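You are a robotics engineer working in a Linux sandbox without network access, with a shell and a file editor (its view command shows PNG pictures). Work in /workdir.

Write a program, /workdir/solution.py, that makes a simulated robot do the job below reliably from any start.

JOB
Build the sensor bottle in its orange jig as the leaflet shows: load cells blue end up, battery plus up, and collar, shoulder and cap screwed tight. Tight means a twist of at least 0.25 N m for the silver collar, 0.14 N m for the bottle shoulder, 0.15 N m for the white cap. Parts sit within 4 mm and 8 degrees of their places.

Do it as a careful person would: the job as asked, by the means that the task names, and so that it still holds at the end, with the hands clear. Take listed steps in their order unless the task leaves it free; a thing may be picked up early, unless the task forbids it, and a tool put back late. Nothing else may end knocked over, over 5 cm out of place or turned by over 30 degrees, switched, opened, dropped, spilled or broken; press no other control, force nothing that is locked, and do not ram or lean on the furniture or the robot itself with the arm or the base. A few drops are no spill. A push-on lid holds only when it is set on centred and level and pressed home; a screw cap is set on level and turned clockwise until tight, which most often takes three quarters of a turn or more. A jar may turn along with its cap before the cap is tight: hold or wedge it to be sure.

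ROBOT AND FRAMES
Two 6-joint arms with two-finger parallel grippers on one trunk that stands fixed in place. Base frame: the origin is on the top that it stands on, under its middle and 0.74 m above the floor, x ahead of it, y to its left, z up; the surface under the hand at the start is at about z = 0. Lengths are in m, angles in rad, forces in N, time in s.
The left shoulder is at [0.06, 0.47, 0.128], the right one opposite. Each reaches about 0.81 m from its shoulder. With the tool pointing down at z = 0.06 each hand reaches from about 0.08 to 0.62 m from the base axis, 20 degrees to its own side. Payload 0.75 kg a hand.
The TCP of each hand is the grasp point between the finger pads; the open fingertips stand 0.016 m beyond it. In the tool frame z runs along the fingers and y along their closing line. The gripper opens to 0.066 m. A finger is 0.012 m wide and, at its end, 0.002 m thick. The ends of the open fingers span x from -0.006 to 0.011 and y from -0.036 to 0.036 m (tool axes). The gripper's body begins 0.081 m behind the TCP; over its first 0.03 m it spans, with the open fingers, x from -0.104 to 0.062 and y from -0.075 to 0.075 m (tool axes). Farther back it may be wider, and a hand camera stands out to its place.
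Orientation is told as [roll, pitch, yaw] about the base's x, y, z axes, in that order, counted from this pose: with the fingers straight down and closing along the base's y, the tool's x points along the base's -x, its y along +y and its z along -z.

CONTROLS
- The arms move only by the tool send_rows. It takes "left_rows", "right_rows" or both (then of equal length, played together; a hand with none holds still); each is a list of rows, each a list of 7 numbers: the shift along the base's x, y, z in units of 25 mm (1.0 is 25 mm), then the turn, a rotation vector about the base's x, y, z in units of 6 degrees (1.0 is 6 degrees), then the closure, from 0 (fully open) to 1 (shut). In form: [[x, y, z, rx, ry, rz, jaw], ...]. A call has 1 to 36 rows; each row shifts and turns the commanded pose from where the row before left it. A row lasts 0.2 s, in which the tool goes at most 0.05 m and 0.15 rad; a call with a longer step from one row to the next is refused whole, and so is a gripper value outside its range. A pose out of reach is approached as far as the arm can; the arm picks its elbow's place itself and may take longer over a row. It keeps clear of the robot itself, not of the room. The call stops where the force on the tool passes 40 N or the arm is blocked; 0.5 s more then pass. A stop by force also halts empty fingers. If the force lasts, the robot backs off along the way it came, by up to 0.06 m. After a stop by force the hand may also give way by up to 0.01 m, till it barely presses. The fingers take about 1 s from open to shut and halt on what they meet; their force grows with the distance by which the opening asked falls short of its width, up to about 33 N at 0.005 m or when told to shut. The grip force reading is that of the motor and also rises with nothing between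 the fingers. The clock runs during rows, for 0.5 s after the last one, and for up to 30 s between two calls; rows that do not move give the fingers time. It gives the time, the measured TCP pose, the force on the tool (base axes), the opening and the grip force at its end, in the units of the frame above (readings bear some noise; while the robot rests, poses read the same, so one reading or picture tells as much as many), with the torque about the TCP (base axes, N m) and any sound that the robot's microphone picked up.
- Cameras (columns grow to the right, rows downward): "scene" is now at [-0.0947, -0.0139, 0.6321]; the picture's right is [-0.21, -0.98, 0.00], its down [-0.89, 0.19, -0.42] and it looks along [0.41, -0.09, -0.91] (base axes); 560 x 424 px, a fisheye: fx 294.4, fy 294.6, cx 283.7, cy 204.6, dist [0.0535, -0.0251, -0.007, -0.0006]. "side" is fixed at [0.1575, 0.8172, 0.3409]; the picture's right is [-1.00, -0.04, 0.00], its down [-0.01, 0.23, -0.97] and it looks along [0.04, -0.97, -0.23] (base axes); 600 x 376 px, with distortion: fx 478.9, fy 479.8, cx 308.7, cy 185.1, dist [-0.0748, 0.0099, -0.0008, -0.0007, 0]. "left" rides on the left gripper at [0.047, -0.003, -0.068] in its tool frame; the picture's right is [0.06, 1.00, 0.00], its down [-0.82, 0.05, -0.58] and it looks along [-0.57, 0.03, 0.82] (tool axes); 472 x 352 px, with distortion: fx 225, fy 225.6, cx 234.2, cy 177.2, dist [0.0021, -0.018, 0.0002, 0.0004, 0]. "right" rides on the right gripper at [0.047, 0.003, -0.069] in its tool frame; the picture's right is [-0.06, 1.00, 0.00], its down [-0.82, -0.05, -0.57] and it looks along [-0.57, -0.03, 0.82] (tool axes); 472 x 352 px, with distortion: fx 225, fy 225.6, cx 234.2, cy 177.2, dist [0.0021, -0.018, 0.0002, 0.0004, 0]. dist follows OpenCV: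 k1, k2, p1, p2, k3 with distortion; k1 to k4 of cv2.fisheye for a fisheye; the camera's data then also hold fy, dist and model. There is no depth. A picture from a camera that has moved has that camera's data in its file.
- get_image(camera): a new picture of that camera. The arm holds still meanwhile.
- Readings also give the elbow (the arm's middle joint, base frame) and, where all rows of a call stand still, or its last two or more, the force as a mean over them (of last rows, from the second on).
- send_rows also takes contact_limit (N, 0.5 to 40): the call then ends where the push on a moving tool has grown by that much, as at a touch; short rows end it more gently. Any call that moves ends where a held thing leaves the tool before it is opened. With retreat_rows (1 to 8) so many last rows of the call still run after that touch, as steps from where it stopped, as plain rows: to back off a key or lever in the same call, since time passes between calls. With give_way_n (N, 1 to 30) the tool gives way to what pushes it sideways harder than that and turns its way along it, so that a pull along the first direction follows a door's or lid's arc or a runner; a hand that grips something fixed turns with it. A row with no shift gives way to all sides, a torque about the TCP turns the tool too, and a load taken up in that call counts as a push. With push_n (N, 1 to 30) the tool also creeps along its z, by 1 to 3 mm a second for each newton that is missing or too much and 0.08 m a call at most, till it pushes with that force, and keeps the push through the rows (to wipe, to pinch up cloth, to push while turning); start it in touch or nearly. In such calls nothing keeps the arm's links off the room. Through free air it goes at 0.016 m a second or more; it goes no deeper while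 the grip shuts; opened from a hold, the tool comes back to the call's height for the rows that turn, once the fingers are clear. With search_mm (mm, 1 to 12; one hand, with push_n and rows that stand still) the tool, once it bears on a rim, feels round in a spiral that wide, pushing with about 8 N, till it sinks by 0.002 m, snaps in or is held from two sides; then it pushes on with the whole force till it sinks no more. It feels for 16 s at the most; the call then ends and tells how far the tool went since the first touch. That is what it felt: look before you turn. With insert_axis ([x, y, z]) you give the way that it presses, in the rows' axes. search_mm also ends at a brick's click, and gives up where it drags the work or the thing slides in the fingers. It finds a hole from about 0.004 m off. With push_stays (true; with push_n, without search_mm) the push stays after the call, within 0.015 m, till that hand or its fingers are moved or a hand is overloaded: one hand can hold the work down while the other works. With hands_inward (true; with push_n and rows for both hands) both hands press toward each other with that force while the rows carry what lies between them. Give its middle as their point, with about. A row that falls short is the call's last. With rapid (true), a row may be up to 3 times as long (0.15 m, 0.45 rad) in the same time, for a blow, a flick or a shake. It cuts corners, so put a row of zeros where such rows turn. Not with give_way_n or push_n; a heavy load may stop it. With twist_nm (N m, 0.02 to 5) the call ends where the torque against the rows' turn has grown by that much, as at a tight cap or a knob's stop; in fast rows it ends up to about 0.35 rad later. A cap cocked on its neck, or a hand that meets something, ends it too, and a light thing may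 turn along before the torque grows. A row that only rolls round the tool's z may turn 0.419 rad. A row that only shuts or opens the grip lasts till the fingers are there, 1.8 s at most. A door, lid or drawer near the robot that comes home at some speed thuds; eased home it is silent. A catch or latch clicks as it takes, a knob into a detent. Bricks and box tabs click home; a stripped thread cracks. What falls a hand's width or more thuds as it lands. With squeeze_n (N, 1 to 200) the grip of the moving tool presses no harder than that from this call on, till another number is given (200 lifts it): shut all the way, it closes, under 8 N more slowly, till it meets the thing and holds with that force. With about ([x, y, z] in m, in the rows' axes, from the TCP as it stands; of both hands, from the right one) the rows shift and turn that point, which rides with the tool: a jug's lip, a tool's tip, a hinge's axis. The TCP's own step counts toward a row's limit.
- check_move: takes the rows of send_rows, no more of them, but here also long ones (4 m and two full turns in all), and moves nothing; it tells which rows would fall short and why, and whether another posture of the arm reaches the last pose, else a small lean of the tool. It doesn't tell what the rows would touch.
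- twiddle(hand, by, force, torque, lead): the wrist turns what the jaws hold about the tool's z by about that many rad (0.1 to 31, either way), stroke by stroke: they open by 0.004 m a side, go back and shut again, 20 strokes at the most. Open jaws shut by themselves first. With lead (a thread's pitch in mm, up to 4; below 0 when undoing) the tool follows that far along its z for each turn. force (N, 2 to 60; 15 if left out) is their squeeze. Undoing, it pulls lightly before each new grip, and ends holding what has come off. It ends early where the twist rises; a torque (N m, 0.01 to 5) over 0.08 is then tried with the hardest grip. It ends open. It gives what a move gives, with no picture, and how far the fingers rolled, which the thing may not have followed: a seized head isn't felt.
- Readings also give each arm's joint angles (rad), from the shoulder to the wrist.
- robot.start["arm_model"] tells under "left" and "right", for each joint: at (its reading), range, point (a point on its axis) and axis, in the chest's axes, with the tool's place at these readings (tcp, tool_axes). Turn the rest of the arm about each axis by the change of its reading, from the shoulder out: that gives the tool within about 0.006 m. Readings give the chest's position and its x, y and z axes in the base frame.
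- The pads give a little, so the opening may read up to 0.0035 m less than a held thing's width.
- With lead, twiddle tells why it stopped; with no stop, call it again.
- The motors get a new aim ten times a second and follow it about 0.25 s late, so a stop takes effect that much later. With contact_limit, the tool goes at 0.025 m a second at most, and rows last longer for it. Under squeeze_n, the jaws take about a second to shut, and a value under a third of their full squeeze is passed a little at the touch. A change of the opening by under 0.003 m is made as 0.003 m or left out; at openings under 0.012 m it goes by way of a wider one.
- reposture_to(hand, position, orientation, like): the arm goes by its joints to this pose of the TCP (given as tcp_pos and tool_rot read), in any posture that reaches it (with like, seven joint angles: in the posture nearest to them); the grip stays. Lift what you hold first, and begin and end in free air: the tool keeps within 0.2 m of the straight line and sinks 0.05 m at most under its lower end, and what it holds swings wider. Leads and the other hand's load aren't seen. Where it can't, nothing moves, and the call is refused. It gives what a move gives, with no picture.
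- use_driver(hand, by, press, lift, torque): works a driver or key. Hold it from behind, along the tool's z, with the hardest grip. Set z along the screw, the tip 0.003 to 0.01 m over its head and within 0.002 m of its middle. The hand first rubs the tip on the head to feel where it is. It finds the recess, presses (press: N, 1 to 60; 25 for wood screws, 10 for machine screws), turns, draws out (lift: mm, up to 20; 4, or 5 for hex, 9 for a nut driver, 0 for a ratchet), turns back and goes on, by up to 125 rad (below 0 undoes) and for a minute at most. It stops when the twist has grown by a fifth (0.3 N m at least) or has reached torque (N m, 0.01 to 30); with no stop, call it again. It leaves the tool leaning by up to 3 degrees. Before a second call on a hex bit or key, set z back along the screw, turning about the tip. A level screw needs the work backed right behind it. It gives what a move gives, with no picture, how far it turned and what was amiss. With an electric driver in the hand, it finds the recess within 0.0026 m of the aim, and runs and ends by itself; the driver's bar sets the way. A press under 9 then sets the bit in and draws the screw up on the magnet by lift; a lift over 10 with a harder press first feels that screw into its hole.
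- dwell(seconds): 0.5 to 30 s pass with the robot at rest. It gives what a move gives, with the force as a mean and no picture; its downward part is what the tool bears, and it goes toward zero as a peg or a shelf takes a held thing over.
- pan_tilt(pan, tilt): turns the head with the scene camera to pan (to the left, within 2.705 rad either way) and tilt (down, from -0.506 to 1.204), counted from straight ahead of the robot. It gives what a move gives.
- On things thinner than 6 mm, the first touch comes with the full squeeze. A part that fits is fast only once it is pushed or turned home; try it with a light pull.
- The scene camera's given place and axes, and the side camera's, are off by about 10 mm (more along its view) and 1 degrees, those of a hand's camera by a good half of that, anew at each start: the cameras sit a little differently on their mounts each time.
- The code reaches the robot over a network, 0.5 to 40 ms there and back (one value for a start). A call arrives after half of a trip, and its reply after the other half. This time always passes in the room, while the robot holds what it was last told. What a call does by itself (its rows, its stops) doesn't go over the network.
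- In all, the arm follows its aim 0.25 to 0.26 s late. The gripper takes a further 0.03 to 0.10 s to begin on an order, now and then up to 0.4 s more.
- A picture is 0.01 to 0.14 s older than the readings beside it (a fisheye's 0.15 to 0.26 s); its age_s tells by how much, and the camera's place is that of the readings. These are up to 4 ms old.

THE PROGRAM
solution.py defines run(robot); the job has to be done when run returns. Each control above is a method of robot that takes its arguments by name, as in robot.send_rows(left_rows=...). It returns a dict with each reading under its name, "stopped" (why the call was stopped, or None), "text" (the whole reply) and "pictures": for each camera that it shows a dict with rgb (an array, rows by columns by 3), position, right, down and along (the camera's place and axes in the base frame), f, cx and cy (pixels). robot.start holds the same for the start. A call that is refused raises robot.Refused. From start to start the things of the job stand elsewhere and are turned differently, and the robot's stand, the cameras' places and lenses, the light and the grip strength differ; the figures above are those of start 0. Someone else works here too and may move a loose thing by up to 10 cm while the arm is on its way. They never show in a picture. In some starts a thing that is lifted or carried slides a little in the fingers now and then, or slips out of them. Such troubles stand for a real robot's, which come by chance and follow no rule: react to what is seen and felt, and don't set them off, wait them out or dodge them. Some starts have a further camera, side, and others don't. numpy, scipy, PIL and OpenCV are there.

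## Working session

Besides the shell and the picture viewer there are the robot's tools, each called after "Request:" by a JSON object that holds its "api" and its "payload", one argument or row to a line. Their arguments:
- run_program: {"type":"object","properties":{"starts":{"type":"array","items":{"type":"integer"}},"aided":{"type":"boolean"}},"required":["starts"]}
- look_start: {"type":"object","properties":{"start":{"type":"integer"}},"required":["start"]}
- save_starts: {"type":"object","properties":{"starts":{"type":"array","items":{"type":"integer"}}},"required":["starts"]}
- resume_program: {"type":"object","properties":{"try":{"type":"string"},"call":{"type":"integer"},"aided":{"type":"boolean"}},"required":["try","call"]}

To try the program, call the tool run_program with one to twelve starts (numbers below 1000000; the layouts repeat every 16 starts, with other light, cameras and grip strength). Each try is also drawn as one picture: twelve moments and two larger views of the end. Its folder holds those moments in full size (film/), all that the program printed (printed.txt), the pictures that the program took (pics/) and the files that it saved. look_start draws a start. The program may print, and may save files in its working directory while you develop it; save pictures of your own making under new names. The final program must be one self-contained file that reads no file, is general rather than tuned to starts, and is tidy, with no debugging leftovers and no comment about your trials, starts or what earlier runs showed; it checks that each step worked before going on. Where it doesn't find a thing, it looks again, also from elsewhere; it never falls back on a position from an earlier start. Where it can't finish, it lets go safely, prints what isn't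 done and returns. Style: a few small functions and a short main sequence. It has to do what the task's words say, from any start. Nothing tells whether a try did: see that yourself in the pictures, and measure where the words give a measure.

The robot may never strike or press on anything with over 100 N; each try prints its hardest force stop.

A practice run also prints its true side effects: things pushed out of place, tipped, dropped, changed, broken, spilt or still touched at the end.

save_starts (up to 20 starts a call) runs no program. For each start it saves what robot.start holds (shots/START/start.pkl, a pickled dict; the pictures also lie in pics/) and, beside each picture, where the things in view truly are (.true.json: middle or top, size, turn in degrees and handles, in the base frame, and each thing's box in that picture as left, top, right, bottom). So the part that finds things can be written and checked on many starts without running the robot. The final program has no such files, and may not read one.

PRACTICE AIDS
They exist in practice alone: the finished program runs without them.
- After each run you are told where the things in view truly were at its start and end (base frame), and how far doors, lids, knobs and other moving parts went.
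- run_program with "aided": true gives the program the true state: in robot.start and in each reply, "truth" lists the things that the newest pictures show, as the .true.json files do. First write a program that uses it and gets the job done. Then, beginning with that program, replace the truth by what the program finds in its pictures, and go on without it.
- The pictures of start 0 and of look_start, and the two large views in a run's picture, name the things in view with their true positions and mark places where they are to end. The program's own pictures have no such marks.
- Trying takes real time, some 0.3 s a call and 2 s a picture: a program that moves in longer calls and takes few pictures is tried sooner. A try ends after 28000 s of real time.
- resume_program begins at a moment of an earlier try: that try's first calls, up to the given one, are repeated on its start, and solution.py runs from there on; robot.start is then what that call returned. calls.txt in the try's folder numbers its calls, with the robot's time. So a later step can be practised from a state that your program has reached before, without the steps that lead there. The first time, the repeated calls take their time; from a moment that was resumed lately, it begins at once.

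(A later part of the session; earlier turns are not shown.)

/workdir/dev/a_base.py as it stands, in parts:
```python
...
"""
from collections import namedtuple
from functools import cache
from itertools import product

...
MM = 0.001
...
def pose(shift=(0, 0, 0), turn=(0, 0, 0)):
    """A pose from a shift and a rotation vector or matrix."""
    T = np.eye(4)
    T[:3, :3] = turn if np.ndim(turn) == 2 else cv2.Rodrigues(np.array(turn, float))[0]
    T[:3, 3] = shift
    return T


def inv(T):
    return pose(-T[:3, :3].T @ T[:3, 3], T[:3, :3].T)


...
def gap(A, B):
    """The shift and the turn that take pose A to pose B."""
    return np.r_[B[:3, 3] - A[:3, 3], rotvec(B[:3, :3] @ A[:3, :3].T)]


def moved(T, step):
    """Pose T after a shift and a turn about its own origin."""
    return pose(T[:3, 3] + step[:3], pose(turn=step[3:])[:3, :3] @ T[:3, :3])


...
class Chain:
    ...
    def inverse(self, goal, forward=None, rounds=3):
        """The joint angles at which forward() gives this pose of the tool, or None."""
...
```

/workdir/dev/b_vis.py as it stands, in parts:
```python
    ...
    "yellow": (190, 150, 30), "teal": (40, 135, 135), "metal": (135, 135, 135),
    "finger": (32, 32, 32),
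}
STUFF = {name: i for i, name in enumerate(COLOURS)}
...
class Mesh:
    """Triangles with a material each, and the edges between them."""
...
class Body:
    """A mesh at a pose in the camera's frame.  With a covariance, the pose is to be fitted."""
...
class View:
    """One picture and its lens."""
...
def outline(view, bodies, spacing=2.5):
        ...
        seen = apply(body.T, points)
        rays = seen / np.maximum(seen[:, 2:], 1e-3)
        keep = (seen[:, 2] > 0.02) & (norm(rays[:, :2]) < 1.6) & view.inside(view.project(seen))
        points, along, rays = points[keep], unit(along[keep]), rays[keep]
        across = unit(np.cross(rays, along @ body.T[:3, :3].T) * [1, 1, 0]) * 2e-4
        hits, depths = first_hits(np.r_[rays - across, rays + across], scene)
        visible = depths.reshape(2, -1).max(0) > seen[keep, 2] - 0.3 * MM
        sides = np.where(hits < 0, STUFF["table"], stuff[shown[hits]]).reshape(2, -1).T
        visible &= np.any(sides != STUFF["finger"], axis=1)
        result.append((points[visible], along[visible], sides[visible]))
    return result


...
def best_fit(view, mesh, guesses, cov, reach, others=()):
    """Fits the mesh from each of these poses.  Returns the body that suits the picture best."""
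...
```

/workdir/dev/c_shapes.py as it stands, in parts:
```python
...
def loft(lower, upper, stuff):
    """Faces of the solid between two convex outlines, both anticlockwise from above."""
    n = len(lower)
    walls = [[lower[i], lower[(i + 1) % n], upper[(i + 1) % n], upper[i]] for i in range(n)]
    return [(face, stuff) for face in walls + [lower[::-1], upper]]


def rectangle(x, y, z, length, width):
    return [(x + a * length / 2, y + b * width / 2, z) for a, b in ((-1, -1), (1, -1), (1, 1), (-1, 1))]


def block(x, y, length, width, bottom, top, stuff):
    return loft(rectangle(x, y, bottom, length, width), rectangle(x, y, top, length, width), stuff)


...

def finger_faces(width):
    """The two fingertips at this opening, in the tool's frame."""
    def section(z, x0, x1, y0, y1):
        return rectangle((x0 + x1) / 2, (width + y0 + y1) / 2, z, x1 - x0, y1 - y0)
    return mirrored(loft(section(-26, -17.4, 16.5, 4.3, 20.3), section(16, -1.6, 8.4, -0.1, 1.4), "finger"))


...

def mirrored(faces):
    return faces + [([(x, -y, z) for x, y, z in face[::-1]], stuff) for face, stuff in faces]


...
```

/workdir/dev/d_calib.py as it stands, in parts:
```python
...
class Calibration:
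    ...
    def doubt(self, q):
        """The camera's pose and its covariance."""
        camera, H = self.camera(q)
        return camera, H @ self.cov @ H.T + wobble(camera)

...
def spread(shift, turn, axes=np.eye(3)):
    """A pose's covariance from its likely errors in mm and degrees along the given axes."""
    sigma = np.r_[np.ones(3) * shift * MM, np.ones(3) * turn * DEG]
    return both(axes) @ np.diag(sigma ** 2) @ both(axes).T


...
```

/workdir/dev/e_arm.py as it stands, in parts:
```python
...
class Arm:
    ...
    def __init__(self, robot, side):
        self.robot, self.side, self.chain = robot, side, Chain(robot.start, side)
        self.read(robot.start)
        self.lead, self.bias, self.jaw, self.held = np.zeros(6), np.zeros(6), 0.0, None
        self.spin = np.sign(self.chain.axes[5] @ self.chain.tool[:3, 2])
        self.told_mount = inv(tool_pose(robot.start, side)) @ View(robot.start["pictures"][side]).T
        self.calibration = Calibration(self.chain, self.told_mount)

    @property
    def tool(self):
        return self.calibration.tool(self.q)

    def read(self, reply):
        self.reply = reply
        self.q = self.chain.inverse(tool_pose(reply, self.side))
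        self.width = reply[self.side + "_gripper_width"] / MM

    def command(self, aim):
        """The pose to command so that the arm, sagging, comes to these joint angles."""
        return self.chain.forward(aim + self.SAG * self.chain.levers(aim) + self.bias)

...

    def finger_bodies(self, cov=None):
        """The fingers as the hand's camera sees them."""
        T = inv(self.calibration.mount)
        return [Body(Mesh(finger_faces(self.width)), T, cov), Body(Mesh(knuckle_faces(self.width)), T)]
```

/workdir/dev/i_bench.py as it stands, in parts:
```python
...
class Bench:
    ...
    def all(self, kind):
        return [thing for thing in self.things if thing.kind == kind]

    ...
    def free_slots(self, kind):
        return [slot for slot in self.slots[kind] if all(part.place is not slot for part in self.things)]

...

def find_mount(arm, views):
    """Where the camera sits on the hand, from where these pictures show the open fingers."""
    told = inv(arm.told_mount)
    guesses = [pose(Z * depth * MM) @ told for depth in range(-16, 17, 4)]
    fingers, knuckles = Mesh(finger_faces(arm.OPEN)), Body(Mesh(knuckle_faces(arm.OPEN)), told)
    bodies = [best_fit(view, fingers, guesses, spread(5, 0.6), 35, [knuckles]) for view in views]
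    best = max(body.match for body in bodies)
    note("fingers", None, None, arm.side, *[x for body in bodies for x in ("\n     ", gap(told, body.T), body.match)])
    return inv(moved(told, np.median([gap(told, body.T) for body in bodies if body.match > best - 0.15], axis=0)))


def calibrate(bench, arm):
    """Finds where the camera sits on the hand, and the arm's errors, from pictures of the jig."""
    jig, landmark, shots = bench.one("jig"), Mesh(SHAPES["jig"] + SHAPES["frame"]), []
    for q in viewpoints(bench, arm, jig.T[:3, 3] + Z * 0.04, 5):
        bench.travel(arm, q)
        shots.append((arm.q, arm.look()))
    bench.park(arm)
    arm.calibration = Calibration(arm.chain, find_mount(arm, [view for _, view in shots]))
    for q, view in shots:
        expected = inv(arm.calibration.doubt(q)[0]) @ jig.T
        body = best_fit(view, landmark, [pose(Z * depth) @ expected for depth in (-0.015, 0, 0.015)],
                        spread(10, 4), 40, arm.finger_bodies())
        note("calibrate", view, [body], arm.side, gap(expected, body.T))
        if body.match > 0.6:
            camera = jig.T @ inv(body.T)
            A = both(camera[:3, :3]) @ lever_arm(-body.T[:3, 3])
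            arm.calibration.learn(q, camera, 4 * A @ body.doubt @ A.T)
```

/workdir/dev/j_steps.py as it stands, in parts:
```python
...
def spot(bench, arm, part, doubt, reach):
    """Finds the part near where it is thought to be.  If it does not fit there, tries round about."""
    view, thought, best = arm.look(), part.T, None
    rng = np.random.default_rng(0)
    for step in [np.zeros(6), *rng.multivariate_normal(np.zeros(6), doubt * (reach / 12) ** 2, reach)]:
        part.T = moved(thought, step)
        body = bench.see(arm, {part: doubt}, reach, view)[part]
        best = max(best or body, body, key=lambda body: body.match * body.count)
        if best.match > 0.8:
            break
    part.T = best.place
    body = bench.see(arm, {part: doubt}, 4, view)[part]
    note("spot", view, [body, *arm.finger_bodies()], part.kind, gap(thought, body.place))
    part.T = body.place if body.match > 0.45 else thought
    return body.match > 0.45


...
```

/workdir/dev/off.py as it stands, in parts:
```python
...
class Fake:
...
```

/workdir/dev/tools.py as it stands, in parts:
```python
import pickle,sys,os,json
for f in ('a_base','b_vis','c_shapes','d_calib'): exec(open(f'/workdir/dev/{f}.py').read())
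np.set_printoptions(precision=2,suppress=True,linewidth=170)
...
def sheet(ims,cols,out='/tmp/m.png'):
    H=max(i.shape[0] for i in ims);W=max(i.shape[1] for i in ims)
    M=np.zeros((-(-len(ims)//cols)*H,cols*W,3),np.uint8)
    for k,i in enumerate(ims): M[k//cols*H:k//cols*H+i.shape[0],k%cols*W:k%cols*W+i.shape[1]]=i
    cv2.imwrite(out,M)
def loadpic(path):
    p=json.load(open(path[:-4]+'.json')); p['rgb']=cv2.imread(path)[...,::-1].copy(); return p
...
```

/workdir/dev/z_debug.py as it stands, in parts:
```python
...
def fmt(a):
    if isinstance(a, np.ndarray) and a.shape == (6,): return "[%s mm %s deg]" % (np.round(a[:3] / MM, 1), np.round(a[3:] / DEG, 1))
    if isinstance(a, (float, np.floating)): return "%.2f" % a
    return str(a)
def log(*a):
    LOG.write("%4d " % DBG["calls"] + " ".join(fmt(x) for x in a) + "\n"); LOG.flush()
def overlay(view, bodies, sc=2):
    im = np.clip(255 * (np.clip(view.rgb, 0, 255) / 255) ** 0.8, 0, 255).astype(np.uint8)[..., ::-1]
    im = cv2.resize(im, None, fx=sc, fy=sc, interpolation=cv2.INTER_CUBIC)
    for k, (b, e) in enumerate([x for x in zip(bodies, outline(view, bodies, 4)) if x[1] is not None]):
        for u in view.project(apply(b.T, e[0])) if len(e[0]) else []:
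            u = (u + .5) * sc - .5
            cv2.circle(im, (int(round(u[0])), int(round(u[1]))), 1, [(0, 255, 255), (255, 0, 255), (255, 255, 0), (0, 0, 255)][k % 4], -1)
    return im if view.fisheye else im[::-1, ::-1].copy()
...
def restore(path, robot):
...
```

View /tmp/m.png

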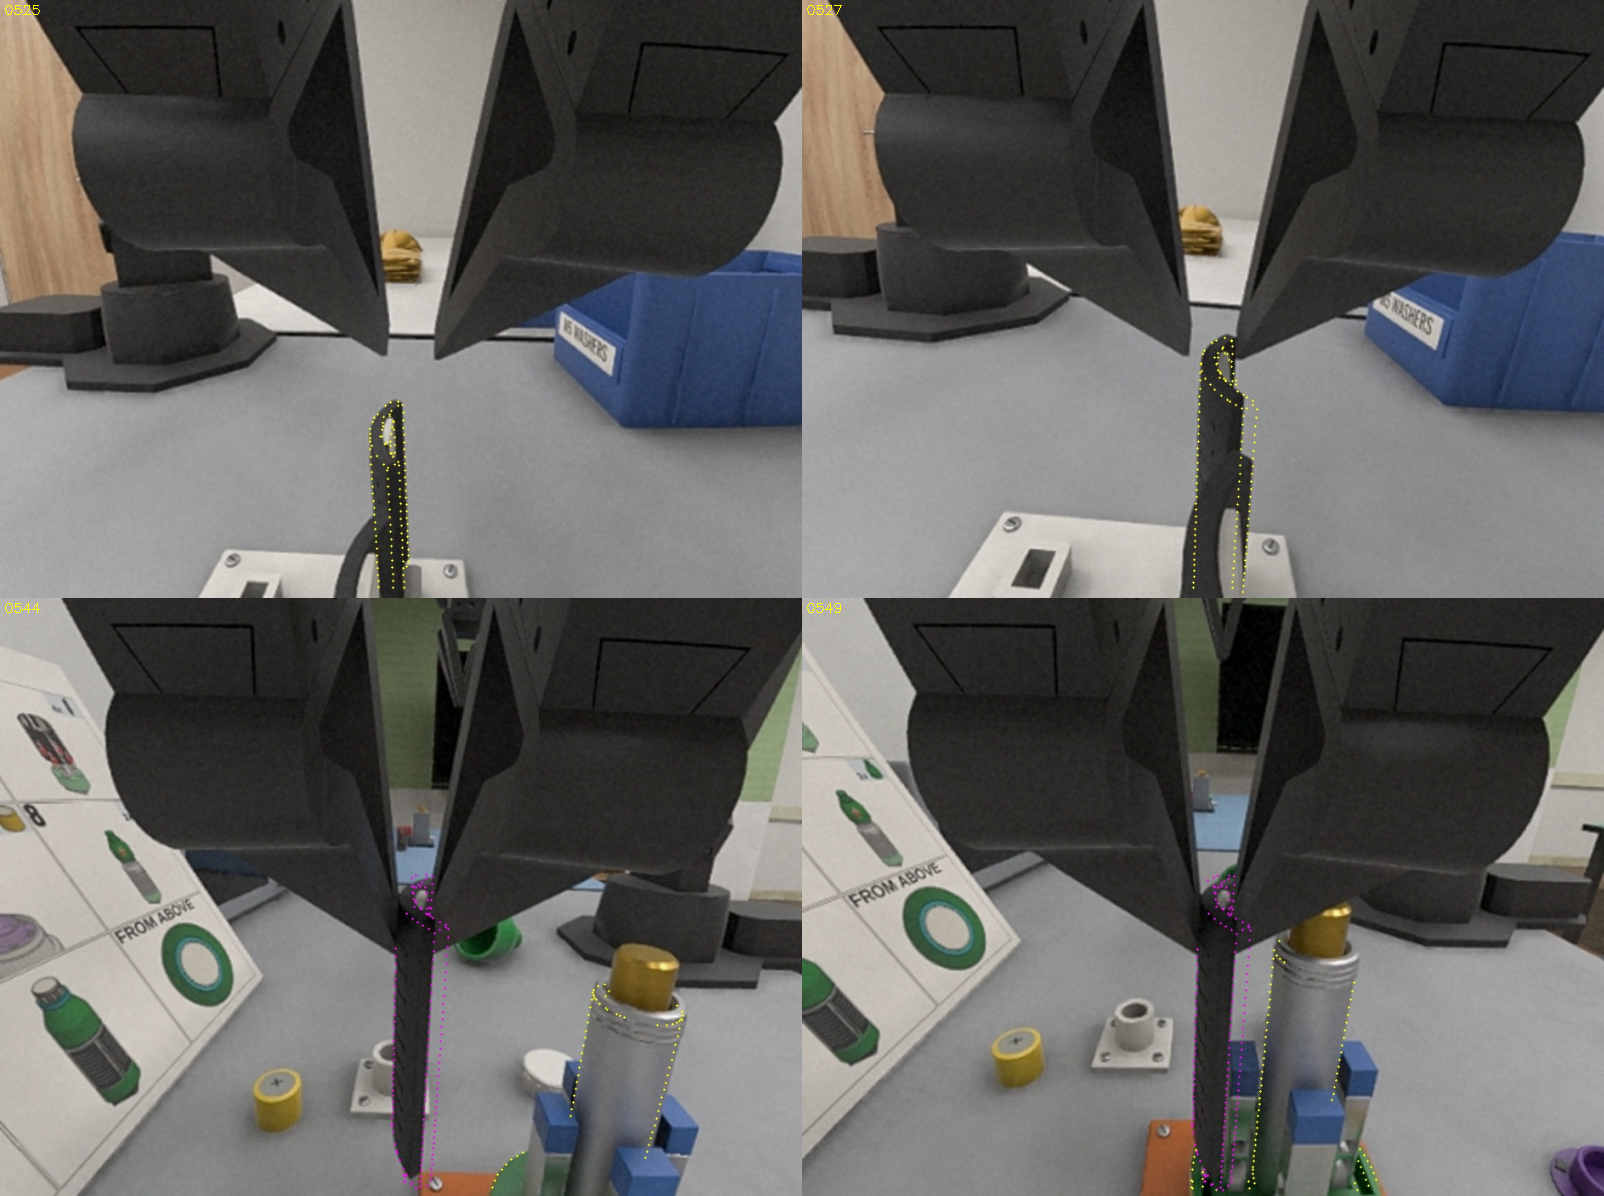

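```bash
cd /workdir && o=runs/042_start35/ov; p=runs/042_start46/ov; ls $p | tail -5 | tr '\n' ' '; grep -v "   step" runs/042_start46/log.txt | tail -9 | cut -c1-200; python - <<'E'
import cv2,numpy as np
fs=['runs/042_start35/ov/0107.jpg','runs/042_start35/ov/0145.jpg','runs/042_start46/ov/0423.jpg','runs/042_start46/ov/0432.jpg']
ims=[cv2.imread(f)[200:704,170:770] for f in fs]
cv2.imwrite('/tmp/m.png',np.vstack([np.hstack(ims[:2]),np.hstack(ims[2:])]))
E
```

```text
0392.jpg 0405.jpg 0408.jpg 0423.jpg 0432.jpg  405 line_up frame [[-0.2  0.1  0.1] mm [-0.1  0.1  0.2] deg] pad [[-0.7 -0.1 -0.2] mm [-0.3 -0.1  0. ] deg] 0.76/103 0.86/139
 408 line_up frame [[-0.1  0.5  0. ] mm [-0.   0.1  0.1] deg] pad [[ 0.   0.1 -0.2] mm [ 0.  -0.1 -0.1] deg] 0.77/72 0.77/128
 415 mouth [[-0.4 -0.6 15.9] mm [ 0.1 -0.1  0.3] deg]
 422 PECK pad height 4.9 [[-0.4  0.1  4.9] mm [-0.2 -0.2  0.4] deg] [2.1, -3.2, 1.9]
 423 line_up frame [[ 0.   0.3 -0. ] mm [-0.  -0.1 -0. ] deg] pad [[ 0.1  0.  -0.2] mm [-0.  -0.1 -0.3] deg] 0.78/67 0.62/118
 423 BOTTOM [[-0.4  0.4  4.7] mm [-0.2 -0.1  0.3] deg]
 432 spot pad [[ 0.5 -0.5  0.1] mm [-0.  -0.6  0. ] deg] 0.29/43
 432 SETBACK the pad is not in its place [([0.155, 0.006, 0.072], 90.0, 0)]
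 435 GAVE UP the pad is lost
```

View /tmp/m.png

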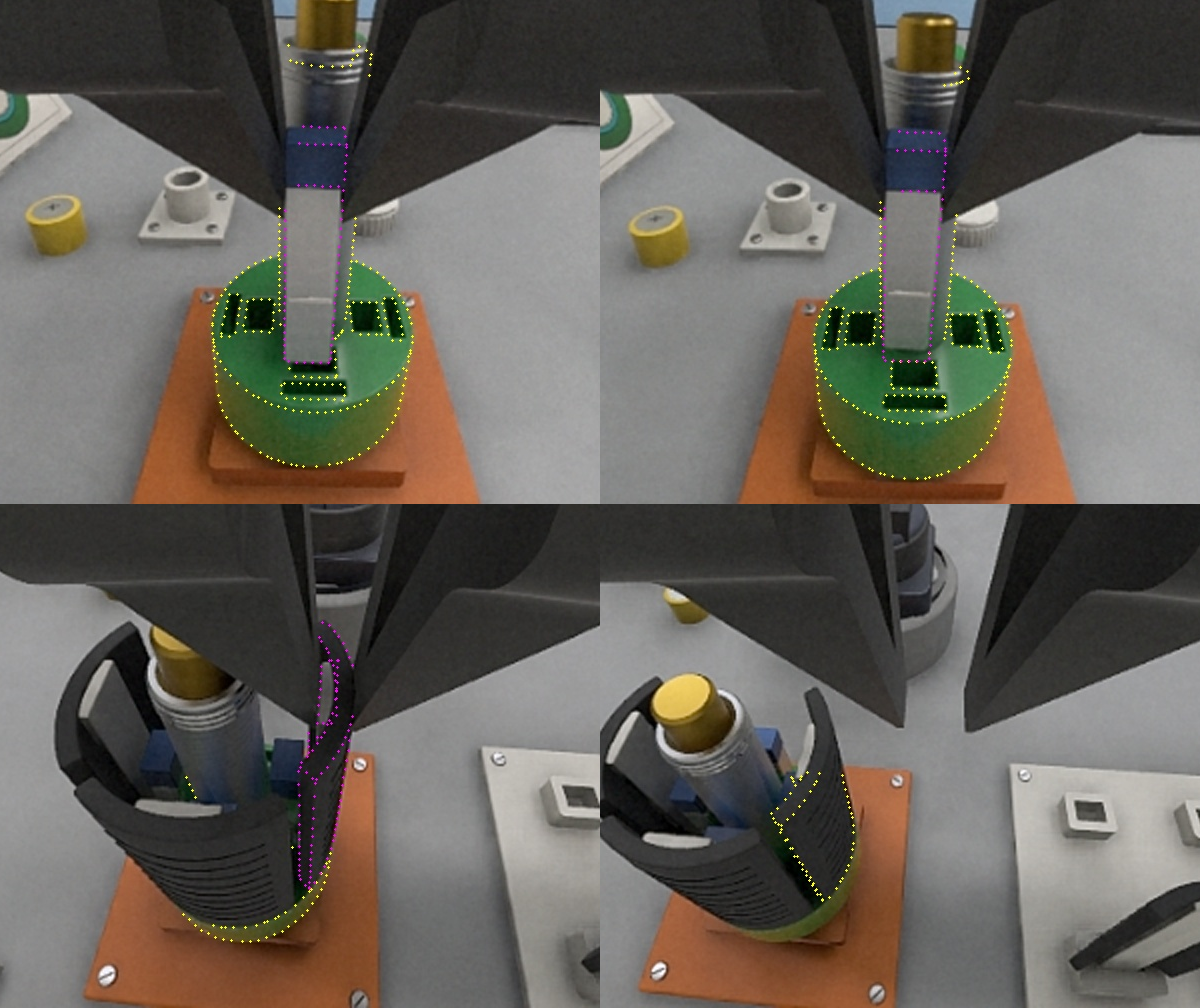

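```bash
cd /workdir && cat dev/off.py; grep -n "^def " dev/tools.py; ls runs/042_start46/*.pkl | tr '\n' ' '; ls runs/042_start46/pics | tail -4; sed -n '/def load/,/^$/p' dev/tools.py | head -30
```

```text
import glob,os,json,sys
os.makedirs('/tmp/off',exist_ok=True); os.chdir('/tmp/off')
for f in sorted(glob.glob('/workdir/dev/[a-k]_*.py'))+['/workdir/dev/z_debug.py']: exec(compile(open(f).read(),f,'exec'))
_t=open('/workdir/dev/tools.py').read()
exec(_t[_t.index('def draw('):_t.index('def shape_slopes')]); exec(_t[_t.index('def shape_slopes'):])
def log(*a): print(*[fmt(x) for x in a])
class Fake:
    Refused=Exception
    def __init__(s,n): s.start=pickle.load(open(f'/workdir/shots/{n}/start.pkl','rb'))
4:def cov(t,r): return np.diag(np.r_[np.ones(3)*t*MM,np.ones(3)*r*DEG]**2)
5:def draw(view,bodies,sc=2,box=None):
15:def sheet(ims,cols,out='/tmp/m.png'):
20:def loadpic(path):
22:def shape_slopes(view,body,edges,meshes,eps):
39:def bundle(items,build,P,free,iters=4,reach=2.0,psig=3.0):
65:def plot(series,W=520,H=260,title=''):
runs/042_start46/state_139.pkl runs/042_start46/state_185.pkl runs/042_start46/state_229.pkl runs/042_start46/state_280.pkl runs/042_start46/state_30.pkl runs/042_start46/state_330.pkl runs/042_start46/state_384.pkl runs/042_start46/state_89.pkl 471_left.json
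471_left.png
473_left.json
473_left.png
def loadpic(path):
    p=json.load(open(path[:-4]+'.json')); p['rgb']=cv2.imread(path)[...,::-1].copy(); return p
def shape_slopes(view,body,edges,meshes,eps):
    """d(normal offset)/d(param) for each sample"""
    pts,along,sides=edges; m=body.mesh
    V=m.corners.reshape(-1,3)
    from scipy.spatial import cKDTree
    idx=cKDTree(V).query(m.edges.reshape(-1,3))[1].reshape(-1,2)
    A,B=m.edges[:,0],m.edges[:,1]; L=B-A
    t=np.clip((pts@L.T-np.sum(A*L,1))/np.sum(L*L,1),0,1)
    d2=np.sum(pts**2,1)[:,None]-2*pts@A.T+np.sum(A*A,1)-2*t*(pts@L.T-np.sum(A*L,1))+t*t*np.sum(L*L,1)
    e=d2.argmin(1); t=t[np.arange(len(e)),e][:,None]
    seen,px,n=edge_normals(view,body.T,pts,along)
    out=[]
    for m2 in meshes:
        D=m2.corners.reshape(-1,3)-V
        d=D[idx[e,0]]*(1-t)+D[idx[e,1]]*t
        out.append(np.sum((view.project(apply(body.T,pts+d))-px)*n,1)/eps)
    return np.array(out).T
def bundle(items,build,P,free,iters=4,reach=2.0,psig=3.0):
    """items: list of (view,bodies); bodies[0] uses the parametric mesh (build(P) or build(P,item_key))"""
    for it in range(iters):
        cache={}
        H=np.eye(len(free))/psig**2; g=np.zeros(len(free)); res=[]
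        for item in items:
            view,bodies=item[:2]; key=item[2:]
            if key not in cache: cache[key]=(Mesh(build(P,*key)),[Mesh(build({**P,k:P[k]+0.05},*key)) for k in free])
            mesh,ms=cache[key]
            b=bodies[0]; b.mesh=mesh
            e=outline(view,bodies)[0]
```

```bash
cd /workdir && cat >> dev/off.py <<'E'
def pic_at(run, call):
    """picture of that call"""
    calls=[l.split() for l in open(f'/workdir/runs/{run}/calls.txt') if l[0].isdigit()]
    k=sum(1 for c in calls if c[-1]=='get_image' and int(c[0])<=call)
    return k
def look_at(bench, path):
    p=loadpic(path); side=os.path.basename(path).split('_')[1][:-4]
    arm=[a for a in bench.arms if a.side==side][0]
    view=View(p); arm.q=arm.chain.inverse(view.T@inv(arm.told_mount))
    view.T,view.cov=arm.calibration.doubt(arm.q)
    return arm,view
E
ls runs/042_start46/pics/*.png | wc -l; grep -c get_image runs/042_start46/calls.txt; ls runs/042_start46/pics/*.png | tail -8 | xargs -n1 basename | tr '\n' ' '; tail -14 runs/042_start46/calls.txt | tr '\n' ';'; python -c "
import json;print({k:v for k,v in json.load(open('/workdir/runs/042_start46/pics/473_left.json')).items()})"
```

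```text
64
60
421_left.png 424_left.png 429_left.png 443_left.png 446_left.png 461_left.png 471_left.png 473_left.png 422 520.4 s send_rows;423 520.4 s get_image;424 521.2 s send_rows;425 522.0 s send_rows;426 522.7 s send_rows;427 523.5 s send_rows;428 524.8 s send_rows;429 526.0 s send_rows;430 527.3 s send_rows;431 528.0 s send_rows;432 528.1 s get_image;433 529.4 s send_rows;434 529.4 s get_image;435 537.0 s send_rows;{'position': [0.2089, 0.047, 0.2373], 'right': [0.107, -0.9942, -0.0114], 'down': [-0.7462, -0.0879, 0.6599], 'along': [-0.6572, -0.0621, -0.7512], 'f': 225.0, 'cx': 234.2, 'cy': 177.2, 'fy': 225.6, 'dist': [0.0021, -0.018, 0.0002, 0.0004, 0], 'model': 'radial', 'age_s': 0.024}
```

```bash
cd /workdir && cat > /tmp/a.py <<'E'
exec(open('/workdir/dev/off.py').read())
bench=restore('/workdir/runs/042_start46/state_384.pkl',Fake(14))
arm,view=look_at(bench,'/workdir/runs/042_start46/pics/471_left.png')
arm.width=13
slots=bench.free_slots('pad'); print([s.T[:3,3] for s in slots])
slot=min(slots,key=lambda s:abs(s.T[1,3]-0.006))
part=[p for p in bench.all('pad') if p.place.holder.kind=='rack'][0]
part.T=slot.T
b=Body(part.mesh,inv(view.T)@part.T,spread(1,1))
ims=[overlay(view,[b])[200:,170:770],overlay(view,[b,arm.finger_bodies(spread(1,1))[0]])[200:,170:770]]
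k=arm.finger_bodies(); k[1].cov=spread(1,1)
for f in k: f.mesh.stuff[:]=1
ims.append(overlay(view,[b,k[1]])[200:,170:770])
cv2.imwrite('/tmp/m.png',np.hstack(ims))
E
python /tmp/a.py
```

```text
[array([0.2, 0. , 0. ]), array([ 0.1, -0. ,  0. ])]
```

View /tmp/m.png

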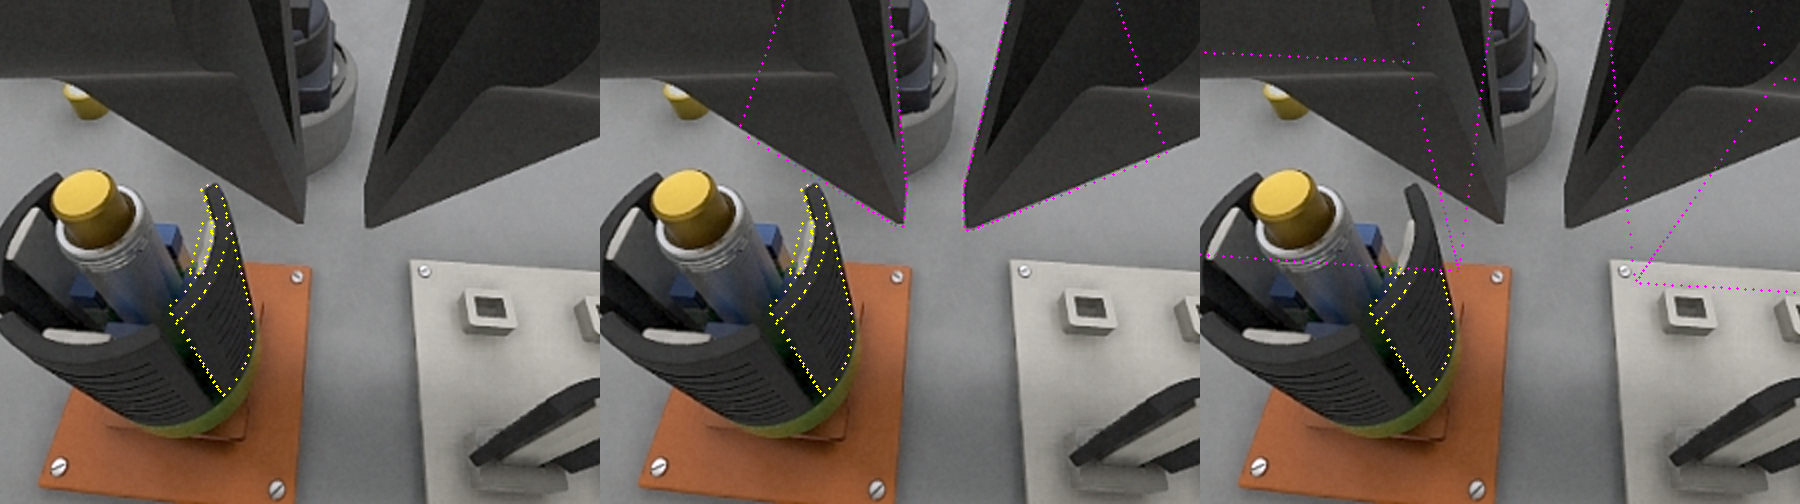

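```bash
cd /workdir && python - <<'E'
s=open('dev/c_shapes.py').read()
old=s[s.index('def finger_faces'):s.index('def mirrored')]
new='''def finger_section(width, z):
    """A finger's outline at this depth of the tool's frame."""
    x0, x1, y0, y1 = np.array([-1.6, 8.4, -0.1, 1.4]) + np.array([-15.8, 8.1, 4.4, 18.9]) * (16 - z) / 42
    return rectangle((x0 + x1) / 2, (width + y0 + y1) / 2, z, x1 - x0, y1 - y0)


def finger_faces(width):
    return mirrored(loft(finger_section(width, -26), finger_section(width, 16), "finger"))


def knuckle_faces(width):
    root = loft(finger_section(width, -44), finger_section(width, -26), "finger")
    return mirrored(root + block(0, width / 2 + 21, 44, 28, -62, -39.5, "finger"))


'''
open('dev/c_shapes.py','w').write(s.replace(old,new))
E
cat > /tmp/a.py <<'E'
exec(open('/workdir/dev/off.py').read())
bench=restore('/workdir/runs/042_start46/state_384.pkl',Fake(14))
ims=[]
fs=sorted(glob.glob('/workdir/runs/042_start46/pics/*_left.png')); gs=sorted(glob.glob('/workdir/runs/042_start46/pics/*_right.png'))
for f,w in ((fs[-2],13),(fs[2],66),(gs[2],66),(gs[6],30)):
    arm,view=look_at(bench,f)
    arm.width=w
    k=arm.finger_bodies(spread(1,1)); k[1].cov=spread(1,1)
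    for f in k: f.mesh.stuff[:]=1
    ims.append(cv2.resize(overlay(view,k)[:480],None,fx=.75,fy=.75,interpolation=cv2.INTER_AREA))
sheet(ims,2)
E
python /tmp/a.py
```

```text
(no output)
```

View /tmp/m.png

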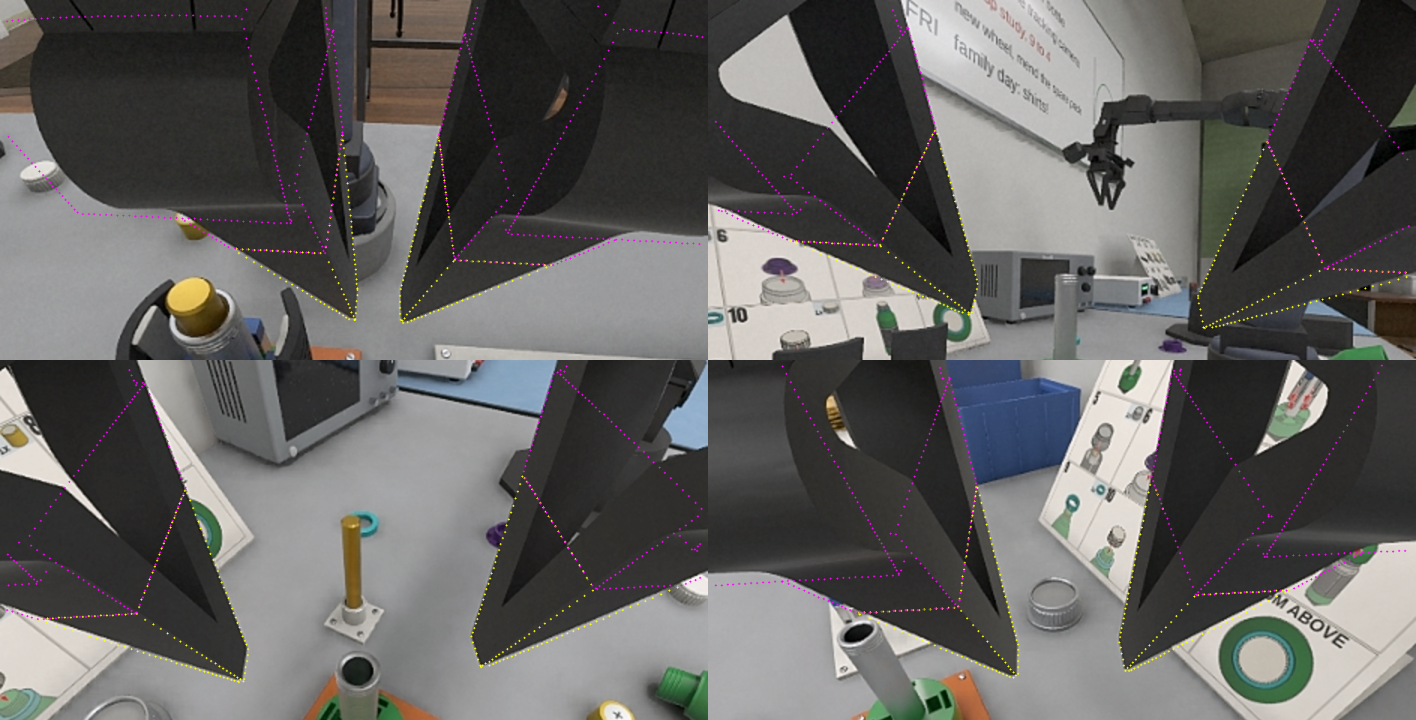

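```bash
cd /workdir && python - <<'E'
s=open('dev/c_shapes.py').read()
old=s[s.index('def finger_faces'):s.index('def mirrored')]
new='''def finger_faces(width):
    return mirrored(loft(finger_section(width, -26), finger_section(width, 16), "finger"))


def knuckle_faces(width):
    """Roughly what else of the hand blocks its camera's view."""
    root = loft(finger_section(width, -44), finger_section(width, -26), "blind")
    return mirrored(root + block(0, width / 2 + 21, 44, 28, -62, -39.5, "blind"))


'''
open('dev/c_shapes.py','w').write(s.replace(old,new))
s=open('dev/b_vis.py').read()
s=s.replace('''    "finger": (32, 32, 32),
''','''    "finger": (32, 32, 32), "blind": (32, 32, 32),
''')
s=s.replace('''        visible &= np.any(sides != STUFF["finger"], axis=1)
''','''        visible &= np.any(sides != STUFF["finger"], axis=1) & np.all(sides != STUFF["blind"], axis=1)
''')
open('dev/b_vis.py','w').write(s)
s=open('dev/e_arm.py').read()
old=s[s.index('    def finger_bodies'):]
new='''    @property
    def fingers(self):
        """The fingers as the hand's camera sees them."""
        return Body(Mesh(finger_faces(self.width) + knuckle_faces(self.width)), inv(self.calibration.mount))
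'''
open('dev/e_arm.py','w').write(s.replace(old,new))
import re
for f in ('i_bench','j_steps'):
    s=open(f'dev/{f}.py').read()
    s=s.replace('*arm.finger_bodies()','arm.fingers').replace('arm.finger_bodies())','[arm.fingers])')
    s=s.replace('''    fingers, knuckles = Mesh(finger_faces(arm.OPEN)), Body(Mesh(knuckle_faces(arm.OPEN)), told)
    bodies = [best_fit(view, fingers, guesses, spread(5, 0.6), 35, [knuckles]) for view in views]''','''    bodies = [best_fit(view, arm.fingers.mesh, guesses, spread(5, 0.6), 35) for view in views]''')
    open(f'dev/{f}.py','w').write(s)
E
grep -n "finger_bodies" dev/[a-k]_*.py dev/z_debug.py
cat > /tmp/a.py <<'E'
exec(open('/workdir/dev/off.py').read())
def note(tag,view=None,bodies=None,*a):
    if tag=='fingers': print('   matches',[round(float(x),2) for x in a if isinstance(x,(float,np.floating))])
for run in ('042_start46','042_start35','042_start40','042_start32','041_start6'):
    st=sorted(glob.glob(f'/workdir/runs/{run}/state_*.pkl'),key=lambda f:int(f.split('_')[-1][:-4]))[0]
    bench=restore(st,Fake(14))
    for arm in bench.arms:
        arm.width=66
        fs=sorted(glob.glob(f'/workdir/runs/{run}/pics/*_{arm.side}.png'))[1:6]
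        m=find_mount(arm,[View(loadpic(f)) for f in fs])
        log(run,arm.side,gap(arm.calibration.first_mount,m),gap(arm.calibration.first_mount,arm.calibration.mount))
E
python /tmp/a.py
```

```text
   matches [0.96, 0.82, 1.0, 0.97, 0.81]
042_start46 left [[0.1 0.  0.1] mm [ 0.  -0.1  0. ] deg] [[-0.2  0.1 -0.5] mm [ 0.1 -0.1  0. ] deg]
   matches [1.0, 0.97, 0.93, 0.93, 0.89]
042_start46 right [[0.1 0.  0.2] mm [ 0.  -0.1  0. ] deg] [[-0.2 -0.2 -0.6] mm [-0.2 -0.1 -0.1] deg]
   matches [0.9, 0.78, 0.79, 0.91, 0.76]
042_start35 left [[  3.5  -5.7 -10.4] mm [-0.4  0.2 -2. ] deg] [[ 0.9 -0.6 -1.2] mm [0.3 0.6 0.1] deg]
   matches [1.0, 0.99, 0.99, 0.84, 0.92]
042_start35 right [[0.1 0.1 0. ] mm [ 0.  -0.1  0. ] deg] [[ 0.1 -0.2 -0.6] mm [-0.1 -0.1 -0. ] deg]
   matches [0.93, 0.82, 0.93, 0.93, 0.99]
042_start40 left [[-0.   0.   0.1] mm [ 0. -0.  0.] deg] [[ 0.1  0.4 -0.6] mm [ 0.2 -0.3 -0.1] deg]
   matches [1.0, 0.98, 0.99, 0.88, 0.87]
042_start40 right [[-0.   0.   0.1] mm [ 0. -0.  0.] deg] [[-0.  -0.3 -0.7] mm [-0.1 -0.1  0.1] deg]
   matches [1.0, 0.75, 0.95, 0.97, 1.0]
042_start32 left [[ 0.1 -0.1  0.1] mm [-0.1 -0.1 -0. ] deg] [[-0.1 -0.1 -0.5] mm [ 0.  -0.1  0.1] deg]
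   matches [0.99, 0.92, 0.95, 0.72, 0.84]
042_start32 right [[-0.1  0.  -0. ] mm [0.  0.1 0. ] deg] [[-0.   0.  -0.8] mm [-0.1  0.1 -0. ] deg]
   matches [0.9, 0.86, 0.75, 0.89, 0.94]
041_start6 left [[ 0.1 -0.1  0.1] mm [-0.  -0.1 -0. ] deg] [[ 0.1 -0.2 -0.4] mm [-0.  -0.   0.2] deg]
   matches [1.0, 0.99, 0.95, 0.8, 0.9]
041_start6 right [[ 0.   0.  -0.1] mm [0. 0. 0.] deg] [[ 0.  -0.3 -0.5] mm [-0.2 -0.  -0.1] deg]
```

```bash
cd /workdir && grep "spot pad" runs/042_start32/log.txt | cut -c1-100 | head -12; o=runs/042_start32/ov; ls $o | awk -F. '$1+0>=400 && $1+0<=500' | tr '\n' ' '
```

```text
 278 spot pad [[-4.   1.3  0.4] mm [ 0.7  0.5 -0.3] deg] 0.86/130
 280 spot pad [[0.2 2.3 1.2] mm [ 1.1 -0.1 -0.1] deg] 0.83/136
 325 spot pad [[ 0.3  0.5 -0.3] mm [-0.2  0.3 -1.6] deg] 0.70/106
 328 spot pad [[-2.6  0.5  0. ] mm [-0.1  0.4 -0.7] deg] 0.91/133
 330 spot pad [[-0.7 -0.4 -0.1] mm [0.4 0.  0.2] deg] 0.87/164
 387 spot pad [[-0.5  0.5  0.2] mm [ 0.  -0.7 -1.3] deg] 0.66/94
 391 spot pad [[-2.3  2.1 -0.2] mm [ 0.1  0.4 -0.4] deg] 0.90/134
 395 spot pad [[ 0.1 -0.2  0.5] mm [-0.3  0.   0. ] deg] 0.87/168
 433 spot pad [[-0.2 -0.2  0.1] mm [ 0.  -0.4  0.8] deg] 0.45/65
 436 spot pad [[-2.5  0.8 -0.3] mm [ 0.2  0.3 -0.6] deg] 0.85/128
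 439 spot pad [[-0.1 -0.3 -0.1] mm [ 0.2 -0.   0.1] deg] 0.85/161
 473 spot pad [[-0.4  0.4  0.1] mm [ 0.7 -0.  -1.2] deg] 0.69/78
0409.jpg 0412.jpg 0424.jpg 0433.jpg 0436.jpg 0439.jpg 0452.jpg 0454.jpg 0465.jpg 0473.jpg 0477.jpg 0477battery.jpg 0477board.jpg 0477cap.jpg 0477collar.jpg 0477ring.jpg 0477shoulder.jpg 0480.jpg 0485.jpg 0499.jpg 
```

```bash
cd /workdir && grep -A5 "fingers left" runs/042_start35/log.txt | cut -c1-100; grep "calibrate left" runs/042_start35/log.txt | cut -c1-120; cat > /tmp/a.py <<'E'
exec(open('/workdir/dev/off.py').read())
run='042_start35'
st=sorted(glob.glob(f'/workdir/runs/{run}/state_*.pkl'),key=lambda f:int(f.split('_')[-1][:-4]))[0]
bench=restore(st,Fake(14)); arm=bench.arms[0]; arm.width=66
fs=sorted(glob.glob(f'/workdir/runs/{run}/pics/*_{arm.side}.png'))[1:6]
views=[View(loadpic(f)) for f in fs]
m=find_mount(arm,views)
ims=[]
for v in views[:2]:
  for T in (arm.calibration.first_mount,m):
    ims.append(cv2.resize(overlay(v,[Body(arm.fingers.mesh,inv(T),spread(1,1))])[:480],None,fx=.75,fy=.75,interpolation=cv2.INTER_AREA))
sheet(ims,2)
E
python /tmp/a.py
```

```text
  16 fingers left 
      [[-6.1  1.8  1.1] mm [ 0.1  1.3 -1. ] deg] 0.90 
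      [[-5.4  1.   1.9] mm [-0.   0.2  0. ] deg] 0.66 
      [[0.7 2.2 1.1] mm [-0.2 -1.6  1.8] deg] 0.80 
      [[-6.1  1.8  1.1] mm [ 0.1  1.3 -1. ] deg] 0.89 
      [[0.7 2.2 1. ] mm [-0.3 -1.6  1.8] deg] 0.71
  16 calibrate left [[  7.7 -13.   12.1] mm [ 1.4 -0.8  1.2] deg] 0.90/367
  16 calibrate left [[-9.2 14.1 19.6] mm [-1.6 -1.1 -0.1] deg] 0.79/237
  16 calibrate left [[-4.6  9.5 10.1] mm [-0.3  0.3  0.5] deg] 0.83/333
  16 calibrate left [[ 0.8 -1.3 -1.7] mm [-0.  -1.1 -0.5] deg] 0.83/306
  16 calibrate left [[ 0.1 -0.7  1. ] mm [0.5 0.2 0.2] deg] 0.93/340
fingers left 
      [[-2.9 -0.9 11.7] mm [-0.1 -0.2  0.3] deg] 0.90 
      [[-2.6  4.6 -8.1] mm [-0.1 -0.2  0.3] deg] 0.78 
      [[-2.9 -0.9 11.8] mm [-0.1 -0.2  0.3] deg] 0.79 
      [[-2.9 -0.9 11.6] mm [-0.1 -0.2  0.3] deg] 0.91 
      [[-2.6  4.6 -8. ] mm [-0.1 -0.2  0.3] deg] 0.76
```

View /tmp/m.png

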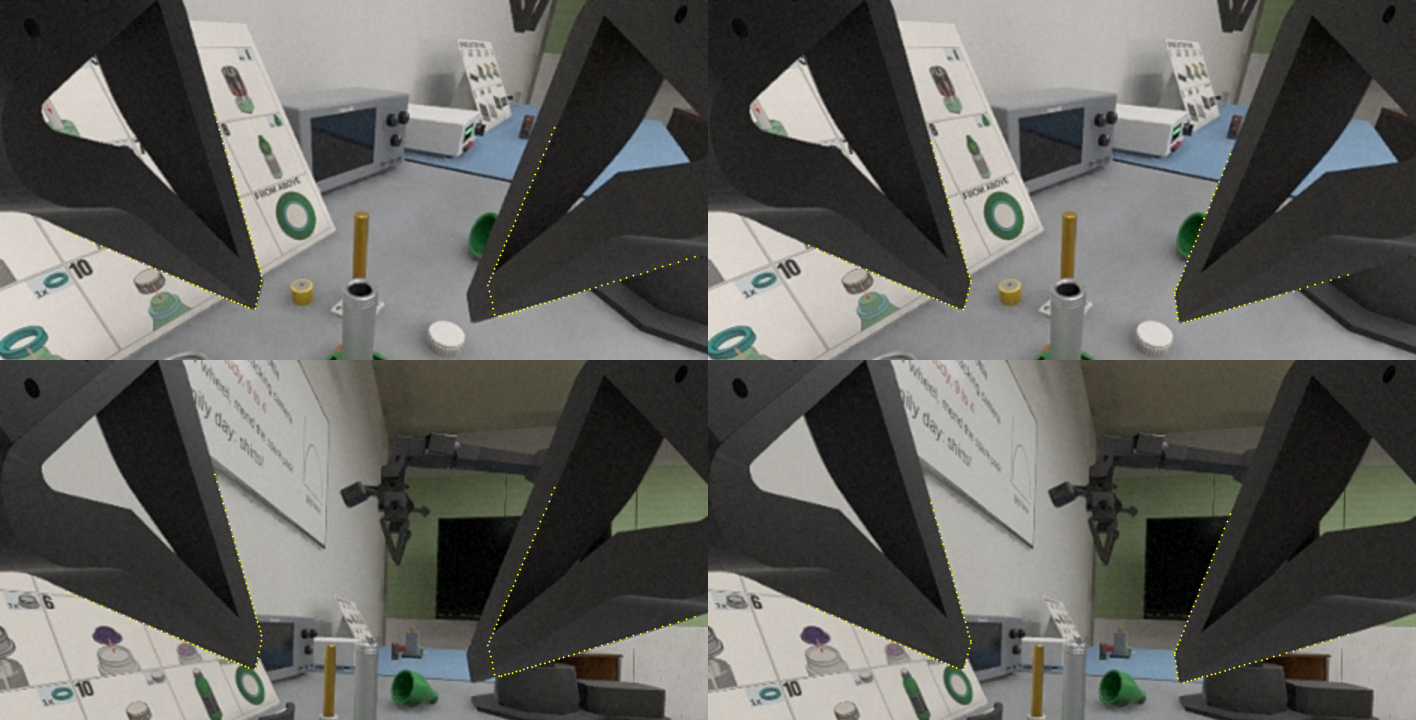

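```bash
cd /workdir && python - <<'E'
s=open('dev/i_bench.py').read()
old=s[s.index('def find_mount'):s.index('def calibrate')]
new='''def find_mount(arm, views):
    """Where the camera sits on the hand, from the open fingers: they are what stays dark in all these pictures."""
    told, mesh, shadow = inv(arm.told_mount), arm.fingers.mesh, copy(views[0])
    brightest = np.max([view.rgb.max(2) for view in views], axis=0)
    shadow.rgb = np.dstack([np.interp(brightest, [85, 120], [32, 130])] * 3).astype(np.float32)
    rough = best_fit(shadow, mesh, [pose(Z * depth * MM) @ told for depth in range(-20, 21, 4)], spread(5, 0.6), 35)
    bodies = [best_fit(view, mesh, [rough.T], spread(2, 0.6), 0) for view in views]
    note("fingers", shadow, [rough], arm.side, gap(told, rough.T), *[x for body in bodies for x in ("\\n     ", gap(told, body.T), body.match)])
    return inv(moved(told, np.median([gap(told, body.T) for body in bodies], axis=0)))


'''
open('dev/i_bench.py','w').write(s.replace(old,new))
s=open('dev/a_base.py').read()
s=s.replace("from collections import namedtuple\n","from collections import namedtuple\nfrom copy import copy\n")
open('dev/a_base.py','w').write(s)
E
cat > /tmp/a.py <<'E'
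exec(open('/workdir/dev/off.py').read())
ims=[]
def note(tag,view=None,bodies=None,*a):
    if tag=='fingers':
        print('   rough %.2f/%d'%(bodies[0].match,bodies[0].count),fmt(a[1]),[round(float(x),2) for x in a if isinstance(x,(float,np.floating))],end=' ')
        ims.append(cv2.resize(overlay(view,bodies)[:480],None,fx=.35,fy=.35,interpolation=cv2.INTER_AREA))
for run in ('042_start46','042_start35','042_start40','042_start32','041_start6','041_start3'):
    st=sorted(glob.glob(f'/workdir/runs/{run}/state_*.pkl'),key=lambda f:int(f.split('_')[-1][:-4]))[0]
    bench=restore(st,Fake(14))
    for arm in bench.arms:
        arm.width=66
        fs=sorted(glob.glob(f'/workdir/runs/{run}/pics/*_{arm.side}.png'))[1:6]
        m=find_mount(arm,[View(loadpic(f)) for f in fs])
        log(gap(arm.calibration.first_mount,m))
sheet(ims,4)
E
python /tmp/a.py
```

```text
   rough 1.00/216 [[-6.1  0.9  4.2] mm [ 0.2 -0.2  0.2] deg] [0.96, 0.82, 1.0, 0.97, 0.81] [[ 0.1 -0.1  0.1] mm [-0.  -0.1 -0. ] deg]
   rough 1.00/229 [[-0.9  3.5  2.1] mm [ 0.5  0.  -0.3] deg] [1.0, 0.97, 0.92, 0.93, 0.85] [[0.1 0.1 0.1] mm [ 0.  -0.1  0. ] deg]
   rough 1.00/192 [[-2.8 -0.9 11.6] mm [-0.1 -0.3  0.4] deg] [0.9, 0.67, 0.79, 0.91, 0.7] [[  3.5  -5.9 -10.4] mm [-0.5  0.2 -2.1] deg]
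   rough 0.99/195 [[ 9.7 -5.1  8.5] mm [ 0.6  0.4 -0.2] deg] [1.0, 0.99, 0.99, 0.84, 0.92] [[ 0.2  0.1 -0. ] mm [ 0.1 -0.1  0.1] deg]
   rough 1.00/214 [[-3.2  1.7  5.5] mm [-0.1 -0.3  0.6] deg] [0.92, 0.77, 0.92, 0.92, 0.99] [[-0.  -0.1  0. ] mm [-0.1  0.  -0. ] deg]
   rough 1.00/206 [[-2.5 -3.7  6. ] mm [-0.   0.7 -0. ] deg] [1.0, 0.97, 0.98, 0.86, 0.87] [[-0.   0.3  0.1] mm [ 0.1 -0.   0.1] deg]
   rough 1.00/239 [[-0.3  5.1 -0.7] mm [ 0.2 -0.4 -0.3] deg] [1.0, 0.75, 0.95, 0.97, 1.0] [[ 0.1 -0.2  0.1] mm [-0.1 -0.1 -0. ] deg]
   rough 1.00/253 [[-1.   4.5 -6.2] mm [-0.6  0.7 -0.3] deg] [0.99, 0.91, 0.95, 0.68, 0.81] [[-0.2  0.2  0. ] mm [0.1 0.1 0.1] deg]
   rough 1.00/216 [[ 5.3 -2.7  3.4] mm [ 0.4 -0.7  0.2] deg] [0.88, 0.86, 0.73, 0.89, 0.94] [[ 0.1 -0.3  0.2] mm [-0.1 -0.1 -0.1] deg]
   rough 1.00/198 [[ 2.2 -2.7  9.1] mm [-0.2 -0.  -0.5] deg] [1.0, 0.99, 0.95, 0.8, 0.9] [[ 0.   0.  -0.1] mm [-0.  0.  0.] deg]
   rough 1.00/241 [[-2.4 -2.7 -3.5] mm [ 0.3 -0.3 -0.4] deg] [0.94, 0.71, 0.91, 0.92, 0.75] [[ 0.1 -0.   0. ] mm [-0. -0.  0.] deg]
   rough 1.00/207 [[-2.8  9.9  9.3] mm [-0.7  0.2 -0.1] deg] [1.0, 0.96, 0.95, 0.86, 0.9] [[-0.2  0.2 -0.1] mm [0.1 0.2 0.1] deg]
```

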